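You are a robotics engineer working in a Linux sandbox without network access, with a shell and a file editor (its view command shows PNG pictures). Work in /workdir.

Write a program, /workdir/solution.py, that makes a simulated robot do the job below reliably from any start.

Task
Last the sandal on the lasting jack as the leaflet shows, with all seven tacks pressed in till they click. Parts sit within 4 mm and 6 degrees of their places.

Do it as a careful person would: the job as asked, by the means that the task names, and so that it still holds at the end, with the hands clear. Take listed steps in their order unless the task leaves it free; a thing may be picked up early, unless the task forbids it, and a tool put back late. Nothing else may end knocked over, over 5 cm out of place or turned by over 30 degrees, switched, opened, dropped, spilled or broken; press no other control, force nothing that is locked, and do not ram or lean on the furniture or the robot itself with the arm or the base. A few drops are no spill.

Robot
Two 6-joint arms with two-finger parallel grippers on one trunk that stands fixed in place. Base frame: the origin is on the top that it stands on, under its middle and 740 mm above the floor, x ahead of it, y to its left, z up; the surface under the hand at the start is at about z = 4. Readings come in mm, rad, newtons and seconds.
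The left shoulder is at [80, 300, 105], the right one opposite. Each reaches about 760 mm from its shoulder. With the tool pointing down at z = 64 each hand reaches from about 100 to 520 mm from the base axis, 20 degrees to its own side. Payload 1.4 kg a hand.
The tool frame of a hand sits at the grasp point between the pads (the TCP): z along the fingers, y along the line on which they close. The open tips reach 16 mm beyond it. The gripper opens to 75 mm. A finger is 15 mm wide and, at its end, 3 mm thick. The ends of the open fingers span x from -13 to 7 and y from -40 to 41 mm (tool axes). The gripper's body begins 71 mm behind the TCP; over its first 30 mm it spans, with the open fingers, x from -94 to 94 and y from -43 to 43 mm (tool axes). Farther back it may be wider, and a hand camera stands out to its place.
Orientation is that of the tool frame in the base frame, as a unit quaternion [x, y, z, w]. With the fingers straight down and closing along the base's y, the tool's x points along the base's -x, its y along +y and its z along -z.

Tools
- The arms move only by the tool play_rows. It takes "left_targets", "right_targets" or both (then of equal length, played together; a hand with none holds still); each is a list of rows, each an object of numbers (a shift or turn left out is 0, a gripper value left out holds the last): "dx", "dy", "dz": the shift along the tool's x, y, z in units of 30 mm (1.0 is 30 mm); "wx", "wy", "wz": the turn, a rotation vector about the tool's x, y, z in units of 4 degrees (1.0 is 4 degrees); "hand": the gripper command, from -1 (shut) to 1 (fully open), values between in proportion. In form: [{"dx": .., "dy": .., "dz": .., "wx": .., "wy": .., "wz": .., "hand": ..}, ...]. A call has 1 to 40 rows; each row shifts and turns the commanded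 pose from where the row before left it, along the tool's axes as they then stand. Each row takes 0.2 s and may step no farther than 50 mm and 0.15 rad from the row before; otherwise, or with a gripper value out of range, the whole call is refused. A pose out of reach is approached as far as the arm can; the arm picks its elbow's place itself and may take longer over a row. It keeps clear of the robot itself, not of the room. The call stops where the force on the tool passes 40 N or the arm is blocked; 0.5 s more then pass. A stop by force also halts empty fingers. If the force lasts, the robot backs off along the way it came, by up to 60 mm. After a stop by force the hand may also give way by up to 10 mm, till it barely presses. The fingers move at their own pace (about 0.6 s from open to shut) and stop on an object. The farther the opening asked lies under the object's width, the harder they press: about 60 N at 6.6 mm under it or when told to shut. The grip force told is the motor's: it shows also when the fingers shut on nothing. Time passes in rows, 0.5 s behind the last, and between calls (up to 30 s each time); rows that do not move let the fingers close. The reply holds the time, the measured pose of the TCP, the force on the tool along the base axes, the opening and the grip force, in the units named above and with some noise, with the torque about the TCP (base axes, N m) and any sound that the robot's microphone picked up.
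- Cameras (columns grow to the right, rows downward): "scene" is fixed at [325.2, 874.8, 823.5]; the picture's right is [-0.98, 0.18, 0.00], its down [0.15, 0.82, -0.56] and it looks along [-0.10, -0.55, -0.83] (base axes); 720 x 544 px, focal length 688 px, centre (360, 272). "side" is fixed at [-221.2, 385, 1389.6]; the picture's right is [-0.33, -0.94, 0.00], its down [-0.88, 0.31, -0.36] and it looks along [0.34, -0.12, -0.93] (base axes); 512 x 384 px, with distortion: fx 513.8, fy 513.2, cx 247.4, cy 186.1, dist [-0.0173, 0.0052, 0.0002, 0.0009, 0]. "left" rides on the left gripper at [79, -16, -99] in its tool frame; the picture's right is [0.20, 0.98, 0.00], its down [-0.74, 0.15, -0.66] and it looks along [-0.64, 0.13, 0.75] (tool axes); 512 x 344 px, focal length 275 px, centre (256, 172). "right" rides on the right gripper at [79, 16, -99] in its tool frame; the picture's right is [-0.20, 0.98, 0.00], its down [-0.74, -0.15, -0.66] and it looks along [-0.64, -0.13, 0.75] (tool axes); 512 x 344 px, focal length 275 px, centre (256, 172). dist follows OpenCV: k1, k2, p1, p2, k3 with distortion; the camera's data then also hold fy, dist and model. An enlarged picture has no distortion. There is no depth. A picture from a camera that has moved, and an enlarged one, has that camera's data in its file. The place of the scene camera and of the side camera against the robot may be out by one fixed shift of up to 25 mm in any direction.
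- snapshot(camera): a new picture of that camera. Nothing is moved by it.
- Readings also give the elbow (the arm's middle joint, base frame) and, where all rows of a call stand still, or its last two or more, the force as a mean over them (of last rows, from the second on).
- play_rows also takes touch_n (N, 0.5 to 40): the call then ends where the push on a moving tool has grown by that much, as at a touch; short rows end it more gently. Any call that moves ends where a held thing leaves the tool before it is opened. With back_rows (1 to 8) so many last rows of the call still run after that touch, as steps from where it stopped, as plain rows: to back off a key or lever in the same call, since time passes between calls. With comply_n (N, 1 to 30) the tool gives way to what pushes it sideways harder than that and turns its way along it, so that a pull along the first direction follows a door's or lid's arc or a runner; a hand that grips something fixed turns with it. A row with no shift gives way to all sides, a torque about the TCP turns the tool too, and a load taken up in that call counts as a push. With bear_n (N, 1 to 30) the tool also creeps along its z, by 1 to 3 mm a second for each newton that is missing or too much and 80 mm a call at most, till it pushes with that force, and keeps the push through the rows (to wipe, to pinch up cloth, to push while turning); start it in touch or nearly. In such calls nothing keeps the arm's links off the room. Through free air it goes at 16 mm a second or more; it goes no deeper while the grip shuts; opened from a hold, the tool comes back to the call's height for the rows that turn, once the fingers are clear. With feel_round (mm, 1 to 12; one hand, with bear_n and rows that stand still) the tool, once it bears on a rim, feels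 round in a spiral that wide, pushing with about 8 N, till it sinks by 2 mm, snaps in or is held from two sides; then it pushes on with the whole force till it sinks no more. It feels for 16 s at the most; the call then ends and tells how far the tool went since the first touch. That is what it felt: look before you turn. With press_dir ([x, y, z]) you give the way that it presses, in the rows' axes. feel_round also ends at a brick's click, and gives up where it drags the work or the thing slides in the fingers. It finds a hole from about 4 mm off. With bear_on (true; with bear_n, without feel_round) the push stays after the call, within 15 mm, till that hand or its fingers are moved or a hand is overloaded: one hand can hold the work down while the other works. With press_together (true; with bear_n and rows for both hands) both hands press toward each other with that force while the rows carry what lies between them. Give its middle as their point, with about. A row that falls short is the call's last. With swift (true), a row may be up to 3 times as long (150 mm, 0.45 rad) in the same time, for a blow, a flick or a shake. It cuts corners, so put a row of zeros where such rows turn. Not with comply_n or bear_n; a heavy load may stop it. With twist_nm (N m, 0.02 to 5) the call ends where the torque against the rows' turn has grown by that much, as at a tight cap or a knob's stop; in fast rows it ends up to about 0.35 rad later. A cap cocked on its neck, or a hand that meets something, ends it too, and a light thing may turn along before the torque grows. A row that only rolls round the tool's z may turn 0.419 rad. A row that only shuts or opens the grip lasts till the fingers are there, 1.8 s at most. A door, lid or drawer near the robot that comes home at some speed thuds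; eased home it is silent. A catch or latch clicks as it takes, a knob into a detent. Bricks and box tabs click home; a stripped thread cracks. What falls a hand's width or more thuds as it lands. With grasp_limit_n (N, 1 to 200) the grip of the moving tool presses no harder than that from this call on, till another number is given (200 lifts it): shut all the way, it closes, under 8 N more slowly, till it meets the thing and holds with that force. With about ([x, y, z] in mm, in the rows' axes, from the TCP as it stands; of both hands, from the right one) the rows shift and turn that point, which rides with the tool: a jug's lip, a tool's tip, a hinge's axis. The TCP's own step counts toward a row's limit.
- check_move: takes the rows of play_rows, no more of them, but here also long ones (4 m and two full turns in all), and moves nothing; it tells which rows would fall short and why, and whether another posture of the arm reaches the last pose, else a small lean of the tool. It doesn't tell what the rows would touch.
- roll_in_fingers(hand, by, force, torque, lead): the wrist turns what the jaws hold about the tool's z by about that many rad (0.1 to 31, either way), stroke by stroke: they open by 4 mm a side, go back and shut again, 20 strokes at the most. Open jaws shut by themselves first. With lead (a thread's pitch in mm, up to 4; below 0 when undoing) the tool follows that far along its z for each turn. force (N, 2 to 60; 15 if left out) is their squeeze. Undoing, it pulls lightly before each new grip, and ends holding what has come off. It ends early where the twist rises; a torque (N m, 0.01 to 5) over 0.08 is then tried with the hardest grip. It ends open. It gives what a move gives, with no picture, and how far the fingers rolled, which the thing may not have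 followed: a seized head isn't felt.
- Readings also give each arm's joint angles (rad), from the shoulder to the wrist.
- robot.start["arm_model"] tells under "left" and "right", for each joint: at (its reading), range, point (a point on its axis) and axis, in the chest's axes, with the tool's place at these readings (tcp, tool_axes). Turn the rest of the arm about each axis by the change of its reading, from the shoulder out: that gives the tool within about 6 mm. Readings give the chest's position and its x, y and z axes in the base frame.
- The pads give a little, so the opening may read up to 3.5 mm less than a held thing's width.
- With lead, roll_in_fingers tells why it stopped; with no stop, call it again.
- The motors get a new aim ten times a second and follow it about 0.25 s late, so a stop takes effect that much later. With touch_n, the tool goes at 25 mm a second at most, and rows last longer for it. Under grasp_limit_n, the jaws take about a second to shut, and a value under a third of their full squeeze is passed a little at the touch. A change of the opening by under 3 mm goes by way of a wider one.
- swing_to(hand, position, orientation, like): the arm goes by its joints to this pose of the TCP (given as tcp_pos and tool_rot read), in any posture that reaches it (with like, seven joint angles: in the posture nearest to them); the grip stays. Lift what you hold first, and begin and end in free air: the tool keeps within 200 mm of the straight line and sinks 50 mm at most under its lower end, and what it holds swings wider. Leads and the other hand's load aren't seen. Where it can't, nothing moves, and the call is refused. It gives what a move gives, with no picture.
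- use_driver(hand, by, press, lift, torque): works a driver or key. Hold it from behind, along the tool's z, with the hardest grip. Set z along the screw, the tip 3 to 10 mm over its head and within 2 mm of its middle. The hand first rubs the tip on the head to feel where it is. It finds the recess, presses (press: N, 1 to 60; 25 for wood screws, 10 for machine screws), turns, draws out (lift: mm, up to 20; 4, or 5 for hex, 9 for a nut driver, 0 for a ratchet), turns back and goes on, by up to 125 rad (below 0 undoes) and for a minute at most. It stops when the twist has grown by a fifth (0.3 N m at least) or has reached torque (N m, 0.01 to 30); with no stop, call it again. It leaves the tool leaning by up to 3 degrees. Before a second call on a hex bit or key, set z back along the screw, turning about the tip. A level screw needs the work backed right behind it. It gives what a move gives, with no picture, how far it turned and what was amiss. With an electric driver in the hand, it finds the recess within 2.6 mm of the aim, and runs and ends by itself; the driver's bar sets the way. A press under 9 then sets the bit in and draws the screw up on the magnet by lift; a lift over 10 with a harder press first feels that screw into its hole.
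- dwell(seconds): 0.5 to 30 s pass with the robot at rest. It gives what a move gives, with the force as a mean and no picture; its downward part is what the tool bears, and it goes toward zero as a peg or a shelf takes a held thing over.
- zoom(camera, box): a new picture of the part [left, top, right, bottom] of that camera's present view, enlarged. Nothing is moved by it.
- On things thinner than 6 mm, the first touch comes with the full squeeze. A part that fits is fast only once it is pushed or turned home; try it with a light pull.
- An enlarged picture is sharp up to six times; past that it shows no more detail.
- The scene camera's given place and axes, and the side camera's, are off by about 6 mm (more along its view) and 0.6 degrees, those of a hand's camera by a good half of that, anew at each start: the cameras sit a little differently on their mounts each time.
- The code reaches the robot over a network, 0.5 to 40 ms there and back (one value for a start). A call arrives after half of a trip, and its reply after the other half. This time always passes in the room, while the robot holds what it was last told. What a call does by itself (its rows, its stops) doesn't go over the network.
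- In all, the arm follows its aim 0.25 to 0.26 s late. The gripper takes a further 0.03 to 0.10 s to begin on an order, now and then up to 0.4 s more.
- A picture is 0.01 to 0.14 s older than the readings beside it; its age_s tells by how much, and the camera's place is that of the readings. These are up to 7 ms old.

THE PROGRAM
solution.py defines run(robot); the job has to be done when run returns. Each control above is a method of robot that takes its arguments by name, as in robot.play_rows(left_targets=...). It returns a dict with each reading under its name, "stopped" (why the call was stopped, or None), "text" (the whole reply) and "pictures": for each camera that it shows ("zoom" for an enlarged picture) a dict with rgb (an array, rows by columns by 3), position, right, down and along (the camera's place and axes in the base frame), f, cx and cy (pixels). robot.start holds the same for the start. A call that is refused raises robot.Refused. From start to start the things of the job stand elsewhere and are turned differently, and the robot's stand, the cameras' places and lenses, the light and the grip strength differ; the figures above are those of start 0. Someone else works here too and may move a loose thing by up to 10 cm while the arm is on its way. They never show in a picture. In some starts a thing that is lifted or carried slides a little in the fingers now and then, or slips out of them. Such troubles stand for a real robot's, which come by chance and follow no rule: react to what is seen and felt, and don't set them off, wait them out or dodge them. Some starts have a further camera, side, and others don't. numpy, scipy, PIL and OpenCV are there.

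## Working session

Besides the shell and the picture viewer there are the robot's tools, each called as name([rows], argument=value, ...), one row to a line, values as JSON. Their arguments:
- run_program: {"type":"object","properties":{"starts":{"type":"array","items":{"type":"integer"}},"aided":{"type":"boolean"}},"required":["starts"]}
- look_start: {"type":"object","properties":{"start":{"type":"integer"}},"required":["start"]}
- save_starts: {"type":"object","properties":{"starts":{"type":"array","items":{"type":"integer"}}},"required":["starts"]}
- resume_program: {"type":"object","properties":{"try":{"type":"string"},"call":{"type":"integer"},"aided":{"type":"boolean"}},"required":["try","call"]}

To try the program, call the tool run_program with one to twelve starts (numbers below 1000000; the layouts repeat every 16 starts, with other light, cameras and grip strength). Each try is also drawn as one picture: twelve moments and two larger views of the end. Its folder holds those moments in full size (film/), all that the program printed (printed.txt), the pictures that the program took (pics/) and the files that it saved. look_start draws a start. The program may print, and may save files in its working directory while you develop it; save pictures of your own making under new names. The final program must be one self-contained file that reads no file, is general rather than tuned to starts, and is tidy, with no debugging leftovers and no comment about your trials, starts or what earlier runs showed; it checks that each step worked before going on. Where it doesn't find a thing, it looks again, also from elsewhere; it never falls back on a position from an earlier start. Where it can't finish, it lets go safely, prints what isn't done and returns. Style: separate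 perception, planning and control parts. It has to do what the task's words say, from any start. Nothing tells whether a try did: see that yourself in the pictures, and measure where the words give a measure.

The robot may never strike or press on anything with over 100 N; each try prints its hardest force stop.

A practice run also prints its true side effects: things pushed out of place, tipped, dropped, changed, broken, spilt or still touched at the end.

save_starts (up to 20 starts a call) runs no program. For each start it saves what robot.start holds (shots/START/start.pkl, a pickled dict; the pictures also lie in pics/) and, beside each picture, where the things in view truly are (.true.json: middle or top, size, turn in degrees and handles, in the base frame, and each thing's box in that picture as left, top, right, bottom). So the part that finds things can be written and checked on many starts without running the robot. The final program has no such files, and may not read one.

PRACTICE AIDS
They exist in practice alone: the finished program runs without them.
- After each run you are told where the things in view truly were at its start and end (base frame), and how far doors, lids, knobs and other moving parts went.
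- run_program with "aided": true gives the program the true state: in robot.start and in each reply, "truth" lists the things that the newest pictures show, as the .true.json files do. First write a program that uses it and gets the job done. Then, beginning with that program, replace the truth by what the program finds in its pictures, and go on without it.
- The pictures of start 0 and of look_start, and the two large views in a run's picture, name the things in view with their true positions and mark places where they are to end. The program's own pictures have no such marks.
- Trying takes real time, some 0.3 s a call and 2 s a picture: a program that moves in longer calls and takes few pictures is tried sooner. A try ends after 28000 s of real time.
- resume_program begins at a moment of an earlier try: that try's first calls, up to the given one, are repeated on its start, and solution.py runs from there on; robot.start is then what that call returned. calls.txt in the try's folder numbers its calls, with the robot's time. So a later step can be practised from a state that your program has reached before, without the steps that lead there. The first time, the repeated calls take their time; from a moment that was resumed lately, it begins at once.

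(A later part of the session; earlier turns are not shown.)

```bash
cd /workdir && cat src/b2_grasps.py src/c1_calib.py
```

```text
# ======================================================================
# How each part can be held, how it can lie, and the way to its place
# ======================================================================

Grasp = collections.namedtuple("Grasp", "pose width approach touching cost")
TILTS = (-45, -30, -15, 0, 15, 30, 45)


def grasps_across(centre, closing, approach, width, reach, tilts=TILTS, cost=0.0, touching=False):
    """Grasps about one line of closing: the fingertips pass the centre by the reach, along the approach.

    Touching grasps are those whose fingertips come down on what the part lies on.
    """
    closing = unit(closing)
    approach = unit(approach - closing * np.dot(approach, closing))
    grasps = []
    for tilt, side in itertools.product(tilts, (1, -1)):
        R = frame_zy(centre, rot(closing * tilt * DEG) @ approach, side * closing)[:3, :3]
        middle = R @ [0.5, 0, min(10, FINGERTIP - reach / 2)]
        ahead = ((FINGER_CORNERS[:16] * [1, 0, 1] @ R.T - middle) @ approach).max()
        origin = np.array(centre) - middle + approach * (reach - ahead)
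        grasps.append(Grasp(pose(origin, R), width, approach, touching, cost + 0.4 * (tilt / 45) ** 2))
    return grasps


def last_grasps():
    grasps = []
    for x, cost in ((88, 0), (76, 0.3), (60, 0.8)):
        grasps += grasps_across((x, 0, 0), Y, -Z, 51.6, 26, (-60,) + TILTS + (60,), cost)
    for (x, depth, cost), side in itertools.product(((136, 42, 2), (146, 38, 2.5), (160, 33, 3.5)), (-1, 1)):
        grasps += grasps_across((x, 0, -depth / 2), Z, side * Y, depth, 5, cost=cost)
    return grasps


def insole_grasps():
    grasps = grasps_across((86, 0, 0), Y, -Z, 52.2, INSOLE, cost=2.0, touching=True)
    for x, cost in ((86, 0), (74, 0.4), (56, 1.0)):
        grasps += grasps_across((x, 0, 0), Y, -Z, 52.2, 6, cost=cost)
    return grasps


def shank_grasps():
    return [g for x, cost in ((0, 0), (-12, 0.3), (12, 0.3), (-24, 1), (24, 1))
            for g in grasps_across((x, 0, 0), Y, -Z, 16, SHANK, (-40, -25, 0, 25, 40), cost, touching=True)]


def tab_grasps(rims, reach, touching=False):
    """Grasps from above, across one tab from rim to rim."""
    width, middle = rims[1, 0, 0] - rims[0, 0, 0], rims[0, 0, 1] + 8
    return [g for side in (-1, 1) for g in grasps_across((0, side * middle, 0), X, -Z, width, reach, touching=touching)]


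def strap_grasps(rims):
    width, grasps = rims[1, 0, 0] - rims[0, 0, 0], tab_grasps(rims, 6)
    for k in range(len(rims[0]) - 1):
        ends = rims[:, k:k + 2].mean(1)
        inward = unit(np.cross(rims[:, k + 1].mean(0) - rims[:, k].mean(0), ends[1] - ends[0]))
        inward *= np.sign(np.dot(inward, rims.mean((0, 1)) - ends[0]))
        tab = k in (0, len(rims[0]) - 2)
        if tab or k in (2, 4, 6, 8, 10):
            for near, far in (ends, ends[::-1]):
                grasps += grasps_across(near + inward * SHEET / 2, inward, far - near, SHEET, 11,
                                        (-55, -30, 0, 30, 55), 0.0 if tab or k == 6 else 0.4)
        if k in (2, 6, 10):
            grasps += grasps_across(ends.mean(0), X, inward, width, 8, (-30, 0, 30), 0.5)
    return grasps


def heel_grasps():
    sides = (((0, 0, 0), -Z, 15, 0), ((-9, 0, 0), -Z, 15, 0.2), ((-2, 0, -28.7), Z, 15, 0), ((0, 0, -12), X, 10, 0.5))
    return [g for centre, approach, reach, cost in sides for g in grasps_across(centre, Y, approach, 58, reach, cost=cost)]


def tack_grasps():
    from_side = grasps_across((0, 0, 8), Y, -X, 12, 5, (-50, -45, -38, -20, 0, 20, 38, 45, 50))
    return from_side + grasps_across((0, 0, 0), Y, Z, 12, 11, (-45, 0, 45), 0.5)


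class Part:
    """A kind of part. Its rests are the poses in which it lies still with its middle over the origin."""

    def __init__(self, name, mesh, grasps, downs, turns=1):
        self.name, self.mesh, self.grasps = name, mesh, grasps
        self.turns = [pose(rotation=rot(Z * 2 * math.pi * k / turns)) for k in range(turns)]
        self.centre = (mesh.points.min(0) + mesh.points.max(0)) / 2
        self.radius = np.linalg.norm(mesh.points - self.centre, axis=1).max()
        self.hull = ConvexHull(mesh.points)
        self.corners = mesh.points[self.hull.vertices]
        self.rests = [self.resting(down) for down in downs]

    def resting(self, down):
        faces = self.hull.equations[:, :3]
        down = faces[np.argmax(faces @ unit(down))]
        T = inv(frame_zy(self.centre, -down, Y if abs(down[1]) < 0.7 else Z))
        return shifted(T, -Z * apply(T, self.corners)[:, 2].min())

    def middle(self, T):
        return apply(T, self.centre)

    def cloud(self):
        return self.mesh.surface(np.clip(self.radius / 30, 1.6, 3.0))

    def sketch(self):
        """Few points that stand for the part while it is carried."""
        return self.mesh.surface(np.clip(self.radius / 5, 5, 16))


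LAST = Part("last", last_shape(), last_grasps(), [(0.384, 0, -0.923), (-0.085, 0.969, -0.231), (-0.085, -0.969, -0.231), Z])
INSOLE_PART = Part("insole", insole_shape(), insole_grasps(), [-Z])
SHANK_PART = Part("shank", shank_shape(), shank_grasps(), [-Z], turns=2)
VAMP = Part("vamp strap", strap_shape(VAMP_RIMS, 27), strap_grasps(VAMP_RIMS), [(0.417, 0, -0.909), X, -X, Z])
BAND = Part("toe band", strap_shape(BAND_RIMS, 24), strap_grasps(BAND_RIMS), [(0.234, 0, -0.972), X, -X, Z])
HEEL = Part("heel piece", heel_shape(), heel_grasps(), [-Z, Z])
TACK = Part("tack", tack_shape(), tack_grasps(), [-X, Z], turns=16)
JACK_PART = Part("jack", JACK, [], [-Z])
PARTS = [LAST, INSOLE_PART, SHANK_PART, VAMP, BAND, HEEL, TACK]

PLACES = {LAST: pose(), INSOLE_PART: pose([0, 0, INSOLE]), SHANK_PART: pose([86, 0, INSOLE + SHANK]),
          VAMP: pose([140, 0, TAB_TOP]), BAND: pose([185, 0, TAB_TOP]), HEEL: pose([34, 0, TAB_TOP])}


# ======================================================================
# Perception: pictures and the calibration of arms and hand cameras
# ======================================================================

class Calibration:
    """Where an arm and its camera truly are, given what the motors read."""

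    SIGMA = np.r_[[2 * DEG] * 6, [4.0] * 3, [0.45 * DEG] * 3, 0.3]
    GIVE = np.array([0, 0.045, 0.08, 0.42, 0.55, 0.8]) * DEG     # per N m of gravity
    PLAY = np.array([0.12, 0.01, 0, 0, 0, 0.01]) * DEG

    def __init__(self, kin, told_mount):
        self.kin, self.told_mount = kin, told_mount
        self.values = np.zeros(len(self.SIGMA))

    def gravity(self, q):
        p, axes, T = self.kin.joint_lines(q)
        hand = T[..., :3, :3] @ np.array([-35.0, 0, -85]) + T[..., :3, 3]
        links = [(1.3, (p[..., 1, :] + p[..., 2, :]) / 2), (1.0, (p[..., 2, :] + p[..., 3, :]) / 2),
                 (0.45, (p[..., 3, :] + p[..., 4, :]) / 2), (0.35, p[..., 5, :]), (0.6, hand)]
        torque = np.zeros(np.shape(q))
        for j, (mass, centre) in enumerate(links):
            each = (np.cross(centre[..., None, :] - p, -0.0098 * mass * Z) * axes).sum(-1)
            torque[..., :j + 2] += each[..., :j + 2]
        return torque

    def error(self, q, heading=0, values=None):
        values = self.values if values is None else values
        return values[:6] + (1 + values[12]) * self.GIVE * self.gravity(q) - self.PLAY * heading

    def mount(self, values=None):
        return self.told_mount @ twist((self.values if values is None else values)[6:12])

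    def tool(self, q, heading=0, values=None):
        return self.kin.forward(q + self.error(q, heading, values))

    def joints(self, T):
        """The readings at which the tool truly has the pose T."""
        q = self.kin.inverse(T)
        return q - self.error(q)


class Viewpoint:
    """What a hand's camera sees from one pose of the tool. Pixel centres have whole coordinates."""

    def __init__(self, picture, tool, mount, opening, load=None):
        self.f, self.centre = picture["f"], np.array([picture["cx"], picture["cy"]]) - 0.5
        self.size = np.array(picture["rgb"].shape[1::-1])
        self.tool, self.pose, self.opening, self.load = tool, tool @ mount, opening, load

    def project(self, points):
        c = apply(inv(self.pose), points)
        return self.f * c[..., :2] / np.maximum(c[..., 2:], 1.0) + self.centre

    def rays(self, pixels):
        flat = (np.asarray(pixels, float) - self.centre) / self.f
        return unit(np.concatenate([flat, np.ones_like(flat[..., :1])], -1)) @ self.pose[:3, :3].T

    def on_level(self, pixels, z):
        rays, eye = self.rays(pixels), self.pose[:3, 3]
        return eye + rays * (z - eye[2]) / np.minimum(rays[..., 2:], -0.02)

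    def blockers(self):
        """The shapes of the hand and of what it holds, with their poses."""
        hand = [(hand_shape(round(self.opening)), self.tool)]
        return hand + ([(self.load[0], self.tool @ self.load[1])] if self.load else [])

    def inside(self, pixels, border=0):
        return ((pixels >= border) & (pixels <= self.size - 1 - border)).all(-1)


class View(Viewpoint):
    """One picture of a hand's camera. Pictures of one stand were taken without a move between them."""

    def __init__(self, picture, calibration, heading, opening, stand, load=None):
        super().__init__(picture, np.eye(4), np.eye(4), opening, load)
        self.rgb, self.told, self.cache = picture["rgb"], told_pose(picture), {}
        self.calibration, self.heading, self.stand = calibration, heading, stand
        self.update()

    def update(self):
        cal = self.calibration
        self.q = cal.kin.inverse(self.told @ inv(cal.told_mount))
        self.tool = cal.tool(self.q, self.heading)
        self.pose = self.tool @ cal.mount()


def silhouette(view, mesh, T):
    """The pixels that a posed shape covers."""
    mask = np.zeros(view.rgb.shape[:2], np.uint8)
    corners = apply(inv(view.pose) @ T, mesh.points)[mesh.faces]
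    corners = corners[(corners[:, :, 2] > 5).all(1)]
    for triangle in (8 * (view.f * corners[..., :2] / corners[..., 2:] + view.centre)).clip(-1e5, 1e5).astype(np.int32):
        cv2.fillConvexPoly(mask, triangle, 1, shift=3)
    return mask > 0


def hand_mask(view, border=1.0):
    """The pixels that the hand and its load cover, with a border of about so many mm."""
    mask = np.any([silhouette(view, mesh, T) for mesh, T in view.blockers()], 0)
    return cv2.distanceTransform((~mask).astype(np.uint8), cv2.DIST_L2, 3) < border * view.f / 100


def told_pose(picture):
    axes = np.column_stack([picture["right"], picture["down"], picture["along"]])
    return pose(picture["position"], Rotation.from_matrix(axes).as_matrix())


def nearest_point(origins, rays):
    across = np.eye(3) - rays[:, :, None] * rays[:, None, :]
    return np.linalg.solve(across.sum(0) + 1e-9 * np.eye(3), np.einsum("nij,nj->i", across, origins))


def keypoints(view):
    grey = cv2.resize(cv2.cvtColor(view.rgb, cv2.COLOR_RGB2GRAY), None, fx=2, fy=2, interpolation=cv2.INTER_CUBIC)
    mask = cv2.resize((~hand_mask(view, 7.0)).astype(np.uint8), grey.shape[::-1], interpolation=cv2.INTER_NEAREST)
    found, marks = cv2.SIFT_create(1500, contrastThreshold=0.015).detectAndCompute(grey, mask)
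    if len(found) < 2:
        return np.zeros((0, 2)), np.zeros((0, 128), np.float32)
    pixels = (np.array([k.pt for k in found]) - 0.75) / 2
    return pixels, np.sqrt(marks / np.maximum(marks.sum(1, keepdims=True), 1))


def link_keypoints(views, features, tolerance, ratio):
    """Pairs (view, keypoint, view, keypoint) that look alike and whose rays meet near the bench."""
    rays = [v.rays(f[0]).astype(np.float32) for v, f in zip(views, features)]
    pairs = []
    for i, j in itertools.combinations(range(len(views)), 2):
        if min(len(rays[i]), len(rays[j])) < 10:
            continue
        A, B = views[i].pose[:3, 3], views[j].pose[:3, 3]
        off_plane = np.abs(unit(np.cross(rays[i], B - A)).astype(np.float32) @ rays[j].T)
        distance = 2 - 2 * features[i][1] @ features[j][1].T
        distance[off_plane > max(tolerance, 0.02)] = 4
        a, b = np.arange(len(distance)), distance.argmin(1)
        best = distance[a, b]
        mutual = distance.argmin(0)[b] == a
        distance[a, b] = 4
        good = mutual & (best < ratio ** 2 * distance.min(1)) & (best < 0.16) & (off_plane[a, b] < tolerance)
        cosine = (rays[i] * rays[j][b]).sum(1)
        reach = (rays[i] @ (B - A) - cosine * (rays[j][b] @ (B - A))) / np.maximum(1 - cosine ** 2, 1e-6)
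        height = A[2] + reach * rays[i][:, 2]
        good &= (reach > 80) & (reach < 900) & (np.abs(height - 120) < 160 + 800 * tolerance) & (cosine < 0.997)
        if good.sum() >= 6:
            pairs += [(i, m, j, n) for m, n in zip(a[good], b[good])]
    return pairs


def chain_links(pairs):
    parent = {}

    def root(node):
        while parent.setdefault(node, node) != node:
            node = parent[node]
        return node

    for i, m, j, n in pairs:
        parent[root((i, m))] = root((j, n))
    groups = {}
    for node in list(parent):
        groups.setdefault(root(node), []).append(node)
    return [g for g in groups.values() if len({i for i, _ in g}) == len(g)]


def adjust_bundle(views, features, tracks, loose, ties=()):
    """Fits the calibrations so that the rays of each track meet. Returns how many do in each view.

    A tie is a calibration with a function that tells, in standard deviations, how far its values miss a further fact.
    """
    cals = list({id(v.calibration): v.calibration for v in views}.values())
    size, count = len(Calibration.SIGMA), len(views)
    cam = np.array([i for t in tracks for i, _ in t])
    spot = np.repeat(np.arange(len(tracks)), [len(t) for t in tracks])
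    pixels = np.array([features[i][0][k] for t in tracks for i, k in t])
    focal = np.array([v.f for v in views])[cam, None]
    seen = (pixels - np.array([v.centre for v in views])[cam]) / focal
    sigma = np.r_[np.tile(Calibration.SIGMA, len(cals)), np.tile([0.3] * 3 + [0.07 * DEG] * 3, count)]
    x = np.r_[np.concatenate([c.values for c in cals]), np.zeros(6 * count)]
    first = size * len(cals)

    def cameras(x):
        P = np.zeros((count, 4, 4))
        for n, cal in enumerate(cals):
            own = [i for i, v in enumerate(views) if v.calibration is cal]
            values = x[n * size:(n + 1) * size]
            q, heading = np.array([views[i].q for i in own]), np.array([views[i].heading for i in own])
            P[own] = cal.tool(q, heading, values) @ cal.mount(values)
        jitter = x[first:].reshape(-1, 6)
        P[:, :3, 3] += jitter[:, :3]
        P[:, :3, :3] = Rotation.from_rotvec(jitter[:, 3:]).as_matrix() @ P[:, :3, :3]
        return P

    def summed(index, n, terms):
        out = np.zeros((n,) + terms.shape[1:])
        np.add.at(out, index, terms)
        return out

    P = cameras(x)
    rays = np.einsum("nij,nj->ni", P[cam, :3, :3], unit(np.c_[seen, np.ones(len(seen))]))
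    across = np.eye(3) - rays[:, :, None] * rays[:, None, :]
    points = np.linalg.solve(summed(spot, len(tracks), across) + 1e-9 * np.eye(3),
                             summed(spot, len(tracks), across @ P[cam, :3, 3:]))[..., 0]
    for scale in np.geomspace(loose, 0.6, 14):
        P = cameras(x)
        moves = np.zeros((6 * count, len(x)))
        moves[:, first:] = np.eye(6 * count)
        for k in range(first):
            Q = cameras(x + 1e-3 * sigma * (np.arange(len(x)) == k))
            turn = rotvec(Q[:, :3, :3] @ np.swapaxes(P[:, :3, :3], 1, 2))
            moves[:, k] = np.c_[Q[:, :3, 3] - P[:, :3, 3], turn].ravel() / (1e-3 * sigma[k])
        R, d = P[cam, :3, :3], points[spot] - P[cam, :3, 3]
        c = np.einsum("nji,nj->ni", R, d)
        depth = np.maximum(c[:, 2:], 40)
        miss = (c[:, :2] / depth - seen) * focal
        length = np.linalg.norm(miss, axis=1)
        weight = ((c[:, 2] > 40) / (1 + (length / scale) ** 2) / (0.6 * scale))[:, None, None]
        flat = np.concatenate([np.tile(np.eye(2), (len(c), 1, 1)), -(c[:, :2] / depth)[:, :, None]], 2)
        by_point = weight * (focal / depth)[:, :, None] * flat @ np.swapaxes(R, 1, 2)
        by_camera = np.concatenate([-by_point, np.cross(by_point, d[:, None, :])], 2)
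        r = weight * miss[:, :, None]
        pt, ct = np.swapaxes(by_point, 1, 2), np.swapaxes(by_camera, 1, 2)
        V = np.linalg.inv(summed(spot, len(tracks), pt @ by_point) + 1e-5 * np.eye(3))
        W = np.zeros((len(tracks), count, 6, 3))
        W[spot, cam] = ct @ by_point
        W = W.reshape(len(tracks), -1, 3)
        point_pull = summed(spot, len(tracks), pt @ r)
        WV = (W @ V).transpose(1, 0, 2).reshape(6 * count, -1)
        S = -WV @ W.transpose(1, 0, 2).reshape(6 * count, -1).T
        for i, block in enumerate(summed(cam, count, ct @ by_camera)):
            S[6 * i:6 * i + 6, 6 * i:6 * i + 6] += block
        g = summed(cam, count, ct @ r).ravel() - WV @ point_pull.ravel()
        H, pull = moves.T @ S @ moves + np.diag(sigma ** -2), moves.T @ g + x / sigma ** 2
        for cal, tie in ties:
            own = slice(cals.index(cal) * size, (cals.index(cal) + 1) * size)
            miss = tie(x[own])
            J = np.array([(tie(x[own] + step) - miss) / step.sum() for step in np.diag(1e-3 * cal.SIGMA)])
            H[own, own] += J @ J.T
            pull[own] += J @ miss
        step = -np.linalg.solve(H, pull)
        x += step
        points -= (V @ (point_pull + np.swapaxes(W, 1, 2) @ (moves @ step)[:, None]))[..., 0].clip(-60, 60)
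    for n, cal in enumerate(cals):
        cal.values = x[n * size:(n + 1) * size].copy()
    for view in views:
        view.update()
    return np.bincount(cam[length < 1], minlength=count)


def finger_tie(views):
    """Ties a camera's mount to where its pictures show the open fingers."""
    cal = views[0].calibration
    shape = fingers(round(np.mean([v.opening for v in views]), 1))
    fit = fit_shape(shape, np.eye(4), views, 3.0, (3, 3, 3, 0.01, 0.01, 0.01), in_hand=True, own_hand=True, samples=500)
    say("finger fit", round(fit.support, 2), fit.pose[:3, 3], rotvec(fit.pose) / DEG)  #D
    seen = inv(cal.mount()) @ fit.pose

    def miss(values):
        T = cal.mount(values) @ seen
        return np.r_[T[:3, 3] / 0.12, rotvec(T) / (0.3 * DEG)] * (fit.support > 0.5)

    return cal, miss


def calibrate(views):
    """Calibrates both arms from pictures of the bench. Returns the number of good keypoints in each picture."""
    features, ties = [keypoints(v) for v in views], []
    for tolerance, ratio, loose in ((0.2, 0.72, 25), (0.03, 0.8, 6), (0.006, 0.85, 2)):
        pairs = link_keypoints(views, features, tolerance, ratio)
        tracks = chain_links(pairs) if tolerance < 0.1 else [[(i, m), (j, n)] for i, m, j, n in pairs]
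        if len(tracks) < 30:
            return np.zeros(len(views), int)
        if tolerance < 0.01:
            ties = [finger_tie([v for v in views if v.calibration is cal]) for cal in {v.calibration for v in views}]
        support = adjust_bundle(views, features, tracks, loose, ties)
    return support
```

```bash
cd /workdir && cat src/c2_fit.py src/c3_search.py src/d1_room.py
```

```text
# ======================================================================
# Perception: fitting a shape's edges to pictures
# ======================================================================

def tones(view, blur):
    """Brightness and two hue channels, scaled so that shadows count less than changes of colour."""
    blur = 2 ** round(math.log2(max(blur, 0.7) / 0.7)) * 0.7
    if blur not in view.cache:
        rgb = cv2.GaussianBlur(view.rgb.astype(np.float32), (0, 0), blur)
        r, g, b = cv2.split(rgb)
        total = r + g + b + 60
        view.cache[blur] = cv2.merge([np.sqrt(total) * 5, (r - g) * 420 / total, (r + g - 2 * b) * 170 / total])
    return view.cache[blur]


def covered(points, triangles, slack):
    """Which points lie behind one of the triangles; all in the camera's frame."""
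    triangles = triangles[(triangles[:, :, 2] > 5).all(1)]
    if not len(triangles) or not len(points):
        return np.zeros(len(points), bool)
    flat, corners = points[:, :2] / points[:, 2:], triangles[..., :2] / triangles[..., 2:]
    volume = np.linalg.det(triangles)
    near = ((corners.max(1) > flat.min(0)) & (corners.min(1) < flat.max(0))).all(1) & (volume < -1e-3)
    shares = points.astype(np.float32) @ np.linalg.inv(triangles[near]).transpose(2, 1, 0).astype(np.float32)
    within = shares.min(0) > 1e-5
    return (within & (shares.sum(0) > 1 + slack / points[:, 2:])).any(1)


class Outline:
    """Points along those edges of a posed shape that a view shows."""

    def __init__(self, mesh, T, view, blockers=(), spacing=5.0, own_hand=False):
        to_camera = inv(view.pose) @ T
        eye = inv(to_camera)[:3, 3]
        ends, sides, crease = mesh.edges
        facing = np.einsum("eki,ei->ek", sides, unit(eye - mesh.points[ends[:, 0]]))
        rim = (facing[:, 0] > 0) != (facing[:, 1] > 0)
        corners = apply(to_camera, mesh.points)
        use = (rim | crease & (facing.min(1) > 0.12)) & (corners[ends, 2] > 10).all(1)
        ends, rim, outward = ends[use], rim[use], sides[use].sum(1)
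        pixels = view.f * corners[ends, :2] / corners[ends, 2:]
        run = pixels[:, 1] - pixels[:, 0]
        reach = np.cumsum(np.r_[0, np.linalg.norm(run, axis=1)])
        marks = np.arange(spacing / 2, reach[-1], spacing)
        edge = np.searchsorted(reach, marks) - 1
        share = ((marks - reach[edge]) / (reach[edge + 1] - reach[edge]))[:, None]
        c = corners[ends[edge, 0]] * (1 - share) + corners[ends[edge, 1]] * share
        normals = unit(run[edge] @ np.array([[0, -1], [1, 0]]))
        beyond = c + 0.1 * outward[edge] @ to_camera[:3, :3].T
        normals *= np.where(((beyond[:, :2] / beyond[:, 2:] - c[:, :2] / c[:, 2:]) * normals).sum(1) < 0, -1, 1)[:, None]
        pixels = view.f * c[:, :2] / c[:, 2:] + view.centre
        keep = np.ones(len(c), bool)
        keep[covered(c, corners[mesh.faces], 0.6)] = False
        self.possible = int(keep.sum())
        keep &= view.inside(pixels, 2)
        for other, where in list(blockers) + ([] if own_hand else view.blockers()):
            if other is not mesh:
                keep[keep] = ~covered(c[keep], apply(inv(view.pose) @ where, other.points)[other.faces], 1.0)
        self.ends, self.share, self.rim = ends[edge][keep], share[keep], rim[edge][keep]
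        self.pixels, self.normals, self.depth = pixels[keep], normals[keep], c[keep, 2]
        self.points = self.on(mesh)

    def on(self, mesh):
        return mesh.points[self.ends[:, 0]] * (1 - self.share) + mesh.points[self.ends[:, 1]] * self.share

    def profiles(self, view, reach):
        """Offsets along the normals, and how strong an edge of the picture is at each (0 to 1, at peaks only)."""
        step = max(0.5, reach / 12)
        offsets = np.arange(-round(reach / step) - 2, round(reach / step) + 3) * step
        image, along = tones(view, step), self.normals @ np.array([[0, 1], [-1, 0]])
        line = self.pixels[:, None] + offsets[:, None] * self.normals[:, None]
        strip = sum(cv2.remap(image, (line + k * max(step, 1.2) * along[:, None]).astype(np.float32), None,
                              cv2.INTER_LINEAR, borderMode=cv2.BORDER_REPLICATE) for k in (-1, 0, 1)) / 3
        slope = np.linalg.norm(strip[:, 2:] - strip[:, :-2], axis=2) * max(step, 1.0) ** 0.7 / step
        left, middle, right = slope[:, :-2], slope[:, 1:-1], slope[:, 2:]
        peak = (middle >= left) & (middle > right)
        where = offsets[2:-2] + step * np.where(peak, 0.5 * (left - right) / np.minimum(left - 2 * middle + right, -1e-6), 0)
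        strength = middle ** 2 / (middle ** 2 + 5.0 ** 2) * (middle / (slope.max(1, keepdims=True) + 1e-6)) ** 0.7
        return where, strength * peak


def pull_to_edges(where, strength, moved, sigma):
    """For outline points that have moved so far: the distance to their edges, and a weight."""
    apart = moved[:, None] - where
    odds = strength * np.exp(-0.5 * (apart / sigma) ** 2)
    total = odds.sum(1)
    return (odds * apart).sum(1) / (total + 1e-9), total / (total + 0.12), odds.max(1)


class Fit:
    """A shape's pose, the share of its outline that the pictures confirm, and the pose's covariance."""

    def __init__(self, T, support=0.0, seen=0.0, covariance=None):
        self.pose, self.support, self.seen = T, support, seen
        self.covariance = np.eye(6) * 1e4 if covariance is None else covariance

    def doubt(self, points):
        """The largest standard deviation (mm) in the place of any of these points of the shape."""
        J = np.concatenate([np.tile(np.eye(3), (len(points), 1, 1)), np.cross(np.asarray(points)[:, None], np.eye(3))], 2)
        return math.sqrt(np.linalg.eigvalsh(J @ self.covariance @ np.swapaxes(J, 1, 2)).max())


def fit_shape(mesh, T, views, reach, sigma=(20, 20, 20, 0.5, 0.5, 0.5), blockers=(), anchor=None, in_hand=False,
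              finest=0.0, samples=260, own_hand=False):
    """Moves a shape by up to about reach (mm) till its edges lie on those of the pictures.

    sigma tells how far it may stray from the anchor pose along and about the base axes. The result
    holds for the arm as it stood in the last view; earlier stands may be a little off. For a shape
    that is in the hand, poses and axes are those of the tool frame.
    """
    anchor = T if anchor is None else anchor
    frames = [v.tool if in_hand else np.eye(4) for v in views]
    stand_of = {v: 0 if in_hand else v.stand for v in views}
    stands = list(dict.fromkeys(stand_of[v] for v in views[::-1]))
    unknowns = 6 * len(stands)
    slips = np.zeros((len(stands), 6))
    centre = (mesh.points.min(0) + mesh.points.max(0)) / 2
    extent = np.ptp(mesh.points, axis=0).max()
    scales = [v.f / max(np.linalg.norm(apply(F @ T, centre) - v.pose[:3, 3]), 30) for v, F in zip(views, frames)]
    floor = max(finest, 2.5 / max(scales))
    levels = list(np.geomspace(max(reach, floor), floor, int(math.log(max(reach / floor, 1)) / 0.6) + 2))
    for level in levels:
        found = []
        for view, F, scale in zip(views, frames, scales):
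            k = stands.index(stand_of[view])
            spacing = max(2.5, min(extent * scale, 500) * 5 / samples)
            outline = Outline(mesh, F @ T @ twist(slips[k]), view, blockers, spacing, own_hand)
            if len(outline.points) > 3:
                pixels = max(level * scale, 2.5)
                found.append((view, F, k, outline, pixels) + outline.profiles(view, pixels * 1.3))
        if not found:
            return Fit(T)
        for narrow in (0.55, 0.42, 0.32):
            H, pull, good, count = np.zeros((unknowns, unknowns)), np.zeros(unknowns), 0.0, 0
            for view, F, k, outline, pixels, where, strength in found:
                to_camera = inv(view.pose) @ F @ T @ twist(slips[k])
                c = apply(to_camera, outline.points)
                flat = c[:, :2] / c[:, 2:]
                moved = ((view.f * flat + view.centre - outline.pixels) * outline.normals).sum(1)
                miss, weight, best = pull_to_edges(where, strength, moved, narrow * pixels)
                push = view.f / c[:, 2:] * np.c_[outline.normals, -(outline.normals * flat).sum(1)] @ to_camera[:3, :3]
                J = np.zeros((len(c), unknowns))
                J[:, :6] = J[:, 6 * k:6 * k + 6] = np.c_[push, np.cross(outline.points, push)]
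                weight = weight / (narrow * pixels * 1.5) ** 2
                H += (J.T * weight) @ J
                pull += (J.T * weight) @ miss
                good, count = good + np.minimum(best * 2, 1).sum(), count + len(c)
            R = T[:3, :3]
            J = np.block([[R, R @ np.cross(centre, np.eye(3))], [np.zeros((3, 3)), R]]) / np.array(sigma)[:, None]
            stray = np.r_[apply(T, centre) - apply(anchor, centre), rotvec(R @ anchor[:3, :3].T)] / sigma
            H[:6, :6] += J.T @ J
            pull[:6] += J.T @ stray
            stiffness = np.tile(1 / np.array([0.6] * 3 + [0.12 * DEG] * 3) ** 2, len(stands) - 1)
            H[6:, 6:] += np.diag(stiffness)
            pull[6:] += stiffness * slips[1:].ravel()
            step = -np.linalg.solve(H, pull)
            T = T @ twist(step[:6])
            slips[1:] += step[6:].reshape(-1, 6)
    seen = max(len(f[3].points) / max(f[3].possible, 1) for f in found)
    return Fit(T, good / count, seen, np.linalg.inv(H)[:6, :6])


# ======================================================================
# Perception: searching for a shape's pose
# ======================================================================

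def edge_field(view, pixels):
    """The edges of a picture, spread over about so many pixels; each as a number whose angle is twice its direction."""
    level = 2 ** (round(2 * math.log2(max(pixels, 1.0))) / 2)
    if ("edges", level) not in view.cache:
        blur = max(level / 3, 0.7)
        image = tones(view, blur)
        gx, gy = (cv2.Sobel(image, cv2.CV_32F, *order, scale=max(blur, 1.0) ** 0.7 / 8) for order in ((1, 0), (0, 1)))
        xx, xy, yy = ((a * b).sum(2) for a, b in ((gx, gx), (gx, gy), (gy, gy)))
        weight = ~hand_mask(view) / (xx + yy + 2.5 ** 2)
        field = cv2.GaussianBlur(cv2.merge([(xx - yy) * weight, 2 * xy * weight]), (0, 0), 0.6 * level)
        view.cache["edges", level] = np.pad(field, ((1, 1), (1, 1), (0, 0))).view(np.complex64)[..., 0]
    return view.cache["edges", level]


def edge_scores(mesh, T, middle, shifts, view, tolerance):
    """How well a shape's outline lies on a picture's edges after each of these shifts."""
    scale = view.f / np.linalg.norm(middle - view.pose[:3, 3])
    outline = Outline(mesh, T, view, spacing=max(2.0, 1.2 * tolerance * scale), own_hand=True)
    field = edge_field(view, tolerance * scale)
    moved = (view.project(middle + shifts) - view.project(middle))[:, None] + outline.pixels
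    column, row = np.moveaxis(np.clip(moved + 1.5, 0, view.size + 1).astype(int), -1, 0)
    normals = (outline.normals[:, 0] - 1j * outline.normals[:, 1]) ** 2
    return (field[row, column] @ normals).real / (outline.possible + 12)


def search(part, middle, views, spread, rests=None, levels=(0,), blockers=(), keep=6):
    """Fits of a part that lies within the spread of a place, in one of its rests on one of the levels; the best first."""
    tolerance = max(part.radius / 15, 1.2)
    steps = np.arange(-round(spread / tolerance), round(spread / tolerance) + 1) * tolerance
    shifts = np.array([(x, y, z) for x in steps for y in steps for z in levels if math.hypot(x, y) <= spread + 1])
    found = []
    for rest in part.rests if rests is None else rests:
        flat = abs(rest[2, 2]) > 0.99
        count = 1 if flat and part is TACK else int(2 * math.pi * part.radius / (2.4 * tolerance))
        for yaw in np.arange(count // (2 if flat and part is SHANK_PART else 1)) * 2 * math.pi / count:
            T = pose(middle * [1, 1, 0], rot(Z * yaw)) @ rest
            scores = sum(edge_scores(part.mesh, T, part.middle(T), shifts, v, tolerance) for v in views)
            found.append((scores.max(), shifted(T, shifts[scores.argmax()])))
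    starts = []
    for _, T in sorted(found, key=lambda item: -item[0]):
        if len(starts) < keep and all(gap(T, other)[1] > 0.3 for other in starts):
            starts.append(T)
    fits = [fit_shape(part.mesh, T, views, 2 * tolerance, (10, 10, 3, 0.12, 0.12, 0.3), blockers) for T in starts]
    return sorted(fits, key=lambda fit: -fit.support)


def leaning(part):
    """The rests of a part, each tipped to all sides as if it leant on something."""
    tipped = [turned_about(rest, part.middle(rest), axis * 24 * DEG) for rest in part.rests[:3] for axis in compass(4)]
    return [shifted(T, -Z * apply(T, part.corners)[:, 2].min()) for T in tipped]


def upright_about_axis(T):
    """A round part's pose, turned about its own axis till its x points as far up as it can."""
    return T @ pose(rotation=rot(Z * math.atan2(T[2, 1], T[2, 0])))


# ======================================================================
# Planning: the room around the arms, and routes through it
# ======================================================================

AMPLE = 20.0        # more room than this is not told apart
LEAST_MARGIN = 0.06


def hand_balls(side):
    """Balls (x, y, z, radius) that fill the hand behind its fingers; the camera is on this side of the tool's y."""
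    slab = [(x, y, -80, 21) for x in (-76, -44, -12) for y in (-28, 0, 28)]
    camera = [(85, 16 * side, -105, 20), (58, 12 * side, -114, 10), (36, 8 * side, -121, 10), (12, 4 * side, -128, 10)]
    motor = [(-76, 0, -104, 22), (-44, 0, -122, 38), (-44, 0, -160, 40)]
    return np.array(slab + camera + motor, float)


FINGER_BALLS = np.array([(-5, 0, -4, 24), (-14, 0, -45, 40), (-62, 0, -56, 40)], float)
LINK_SHARES = np.array([        # of the shoulder, the elbow, the forearm's end, the wrist's motor and the wrist
    [0.85, 0.15, 0, 0, 0], [0.7, 0.3, 0, 0, 0], [0.55, 0.45, 0, 0, 0], [0.4, 0.6, 0, 0, 0], [0.2, 0.8, 0, 0, 0],
    [0, 1, 0, 0, 0], [0, 0.8, 0.2, 0, 0], [0, 0.6, 0.4, 0, 0], [0, 0.4, 0.6, 0, 0], [0, 0.2, 0.8, 0, 0],
    [0, 0, 1, 0, 0], [0, 0, 0, 1.25, -0.25]])
LINK_RADII = np.array([42, 42, 42, 44, 50, 56, 60, 54, 46, 42, 44, 42], float)


class Obstacles:
    """Points on the surfaces that a hand must keep clear of, each with the room to leave around it."""

    def __init__(self, clouds, floor=0.0):
        clouds = list(clouds) + [(np.full((1, 3), 1e4), 0)]
        self.points = np.concatenate([points for points, _ in clouds]).astype(np.float32)
        self.slack = np.concatenate([np.full(len(points), slack) for points, slack in clouds] + [[0.0]])
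        self.tree, self.floor = cKDTree(self.points, balanced_tree=False, compact_nodes=False), floor

    def ball_room(self, centres, radii):
        distance, index = self.tree.query(centres, distance_upper_bound=np.max(radii) + AMPLE + 10, eps=0.03)
        return np.minimum(np.minimum(distance - self.slack[index], centres[..., 2] - self.floor) - radii, AMPLE)

    def finger_room(self, tool, opening):
        points = (self.points - tool[:3, 3].astype(np.float32)) @ tool[:3, :3].astype(np.float32)
        x, off, z = points[:, 0], np.abs(points[:, 1]) - opening / 2, points[:, 2]
        near = np.flatnonzero((np.abs(z + 30) < 68) & (np.abs(off - 14) < 38) & (np.abs(x + 40) < 72))
        if not len(near):
            return AMPLE
        x, off, z = x[near], off[near], z[near]
        rear, front, inner, outer = (np.interp(-z, -FINGER_SECTIONS[:, 0], FINGER_SECTIONS[:, k]) for k in (1, 2, 3, 5))
        beyond = np.maximum.reduce([z - FINGERTIP, -76 - z, 0.76 * (rear - x), x - front, inner - off, off - outer])
        return min((beyond - self.slack[near] - 0.025 * np.maximum(FINGERTIP - z, 0)).min(), AMPLE)

    def hand_room(self, tools, opening, balls):
        """The room (mm) around a hand at each of these tool poses."""
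        room = np.minimum(self.ball_room(carried(tools, balls[:, :3]), balls[:, 3] + 3).min(1),
                          tip_height(tools, opening) - self.floor)
        near = self.ball_room(carried(tools, FINGER_BALLS[:, :3]), FINGER_BALLS[:, 3] + opening / 2).min(1) < 14
        for n in np.flatnonzero(near):
            room[n] = min(room[n], self.finger_room(tools[n], opening))
        return room


def tip_height(tools, opening):
    """How high the fingers' lowest point is; what lies far behind the tips counts as a little lower."""
    up = tools[..., 2, :]
    heights = up[..., [0, 2]] @ FINGER_CORNERS[:, [0, 2]].T - 0.025 * (FINGERTIP - FINGER_CORNERS[:, 2])
    return (heights - np.abs(up[..., 1:2]) * (FINGER_CORNERS[:, 1] + np.asarray(opening)[..., None] / 2)).min(-1) + up[..., 3]


def link_balls(arm, q):
    joints, _, tools = arm.kin.joint_lines(q)
    wrist = carried(tools, arm.kin.wrist_in_tool[None])
    return LINK_SHARES @ np.concatenate([joints[..., 1:5, :], wrist], -2), tools, wrist[..., 0, :]


def posture_room(arm, q, opening, obstacles, load=None):
    """The room (mm) around an arm, its hand and its load (points in the tool frame) in each posture."""
    links, tools, wrist = link_balls(arm, q)
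    outer = np.r_[arm.balls[:13], FINGER_BALLS + [0, 0, 0, opening / 4]]
    rooms = [obstacles.hand_room(tools, opening, arm.balls),
             obstacles.ball_room(links[:, 3:], LINK_RADII[3:] + 6).min(1),
             np.linalg.norm((wrist - arm.kin.base)[:, :2], axis=1) - 60]
    if load is not None:
        rooms.append(obstacles.ball_room(carried(tools, load), 2.0).min(1))
        outer = np.r_[outer, np.c_[load[::6], np.full(len(load[::6]), 12)]]
    apart = np.linalg.norm(carried(tools, outer[:, :3])[:, :, None] - links[:, None, :11], axis=3)
    rooms.append((apart - outer[:, 3:] - LINK_RADII[:11]).min((1, 2)) + 6)
    return np.min(rooms, 0)


@functools.lru_cache(16)
def finger_cloud(opening):
    return fingers(opening).surface(4)


def ball_cloud(centres, radii):
    index = np.arange(70) + 0.5
    height, angle = 1 - index / 35, index * 2.39996
    sphere = np.c_[np.sqrt(1 - height ** 2)[:, None] * np.c_[np.cos(angle), np.sin(angle)], height]
    return (centres[:, None] + radii[:, None, None] * sphere).reshape(-1, 3)


def hand_clouds(arm, tool, opening):
    return [(apply(tool, finger_cloud(2 * round(opening / 2))), 3.0),
            (ball_cloud(apply(tool, arm.balls[:, :3]), arm.balls[:, 3]), 7.0)]


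def arm_clouds(arm, q, opening):
    links, tool, _ = link_balls(arm, q)
    return hand_clouds(arm, tool, opening) + [(ball_cloud(links, LINK_RADII), 12.0)]


@functools.lru_cache(1)
def furniture_clouds():
    board = box(*LEAFLET[1]).moved(LEAFLET[0])
    return [(JACK.surface(3.5), 1.5), (STAND.surface(5), 2.5), (joined([box(*rack) for rack in RACKS]).surface(6), 3.5),
            (board.surface(18), 9.0), (joined([box(*block) for block in NEIGHBOURS]).surface(28), 14.0)]


def robot_clouds(arms):
    bases = [box([x - 38, x + 38], [y - 102, y + 102], [0, 4]) + turned(x, y, [(0, 42), (130, 42)])
             for x, y, _ in (arm.kin.base for arm in arms)]
    return [(joined(bases).surface(9), 4.0), (turned(0, 0, [(0, 54), (90, 54), (120, 26), (750, 26)]).surface(14), 9.0)]


def joint_span(a, b):
    """About how far (mm) the hand travels between two postures."""
    return np.linalg.norm((a - b) * [450, 420, 380, 240, 220, 130], axis=-1)


def plan_route(arm, goal, opening, obstacles, load=None):
    """Postures that lead to the goal in straight joint moves, or None."""
    rng, start = np.random.default_rng(arm.stand), arm.q

    def room(q):
        return posture_room(arm, q, opening, obstacles, load)

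    ends = room(np.array([start, goal]))

    def clear(q):
        need = np.minimum(ends[0] + 0.08 * joint_span(q, start), ends[1] + 0.08 * joint_span(q, goal))
        return room(q) >= np.minimum(need, 13) - 1.5

    @functools.lru_cache(None)
    def passable(i, j):
        q = np.linspace(nodes[i], nodes[j], int(joint_span(nodes[i], nodes[j]) / 13) + 3)[1:-1]
        return all(clear(part).all() for part in (q[::4], np.delete(q, slice(None, None, 4), 0)) if len(part))

    nodes = np.array([start, goal])
    if passable(0, 1):
        return [goal]
    tools = arm.kin.forward(nodes)
    backed = [shifted(T, way * by) for T in tools for way in (Z, -T[:3, 2]) for by in (25, 60, 120, 200)]
    fresh = np.r_[arm.kin.inverse(np.array(backed)), [[q[0], -0.05, 1.3, 0.95, 1.57, q[5]] for q in nodes]]
    for count, spread in ((30, 0.25), (60, 0.5), (120, 0.8)):
        between = start + rng.uniform(0, 1, (count, 1)) * (goal - start) + rng.normal(0, spread, (count, 6))
        fresh = np.r_[fresh, between + [0, -0.2, -0.1, 0, 0, 0]]
        fresh = fresh[arm.margin(fresh) > LEAST_MARGIN]
        nodes, fresh = np.r_[nodes, fresh[clear(fresh)] if len(fresh) else fresh], fresh[:0]
        costs = joint_span(nodes[:, None], nodes) + 80
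        for _ in range(2 * count):
            before = dijkstra(costs, indices=0, return_predecessors=True)[1]
            if before[1] < 0:
                break
            path = [1]
            while path[0] != 0:
                path.insert(0, before[path[0]])
            blocked = next((edge for edge in zip(path, path[1:]) if not passable(*sorted(edge))), None)
            if blocked is None:
                return list(nodes[path[1:]])
            costs[blocked], costs[blocked[::-1]] = 0, 0
    return None
```

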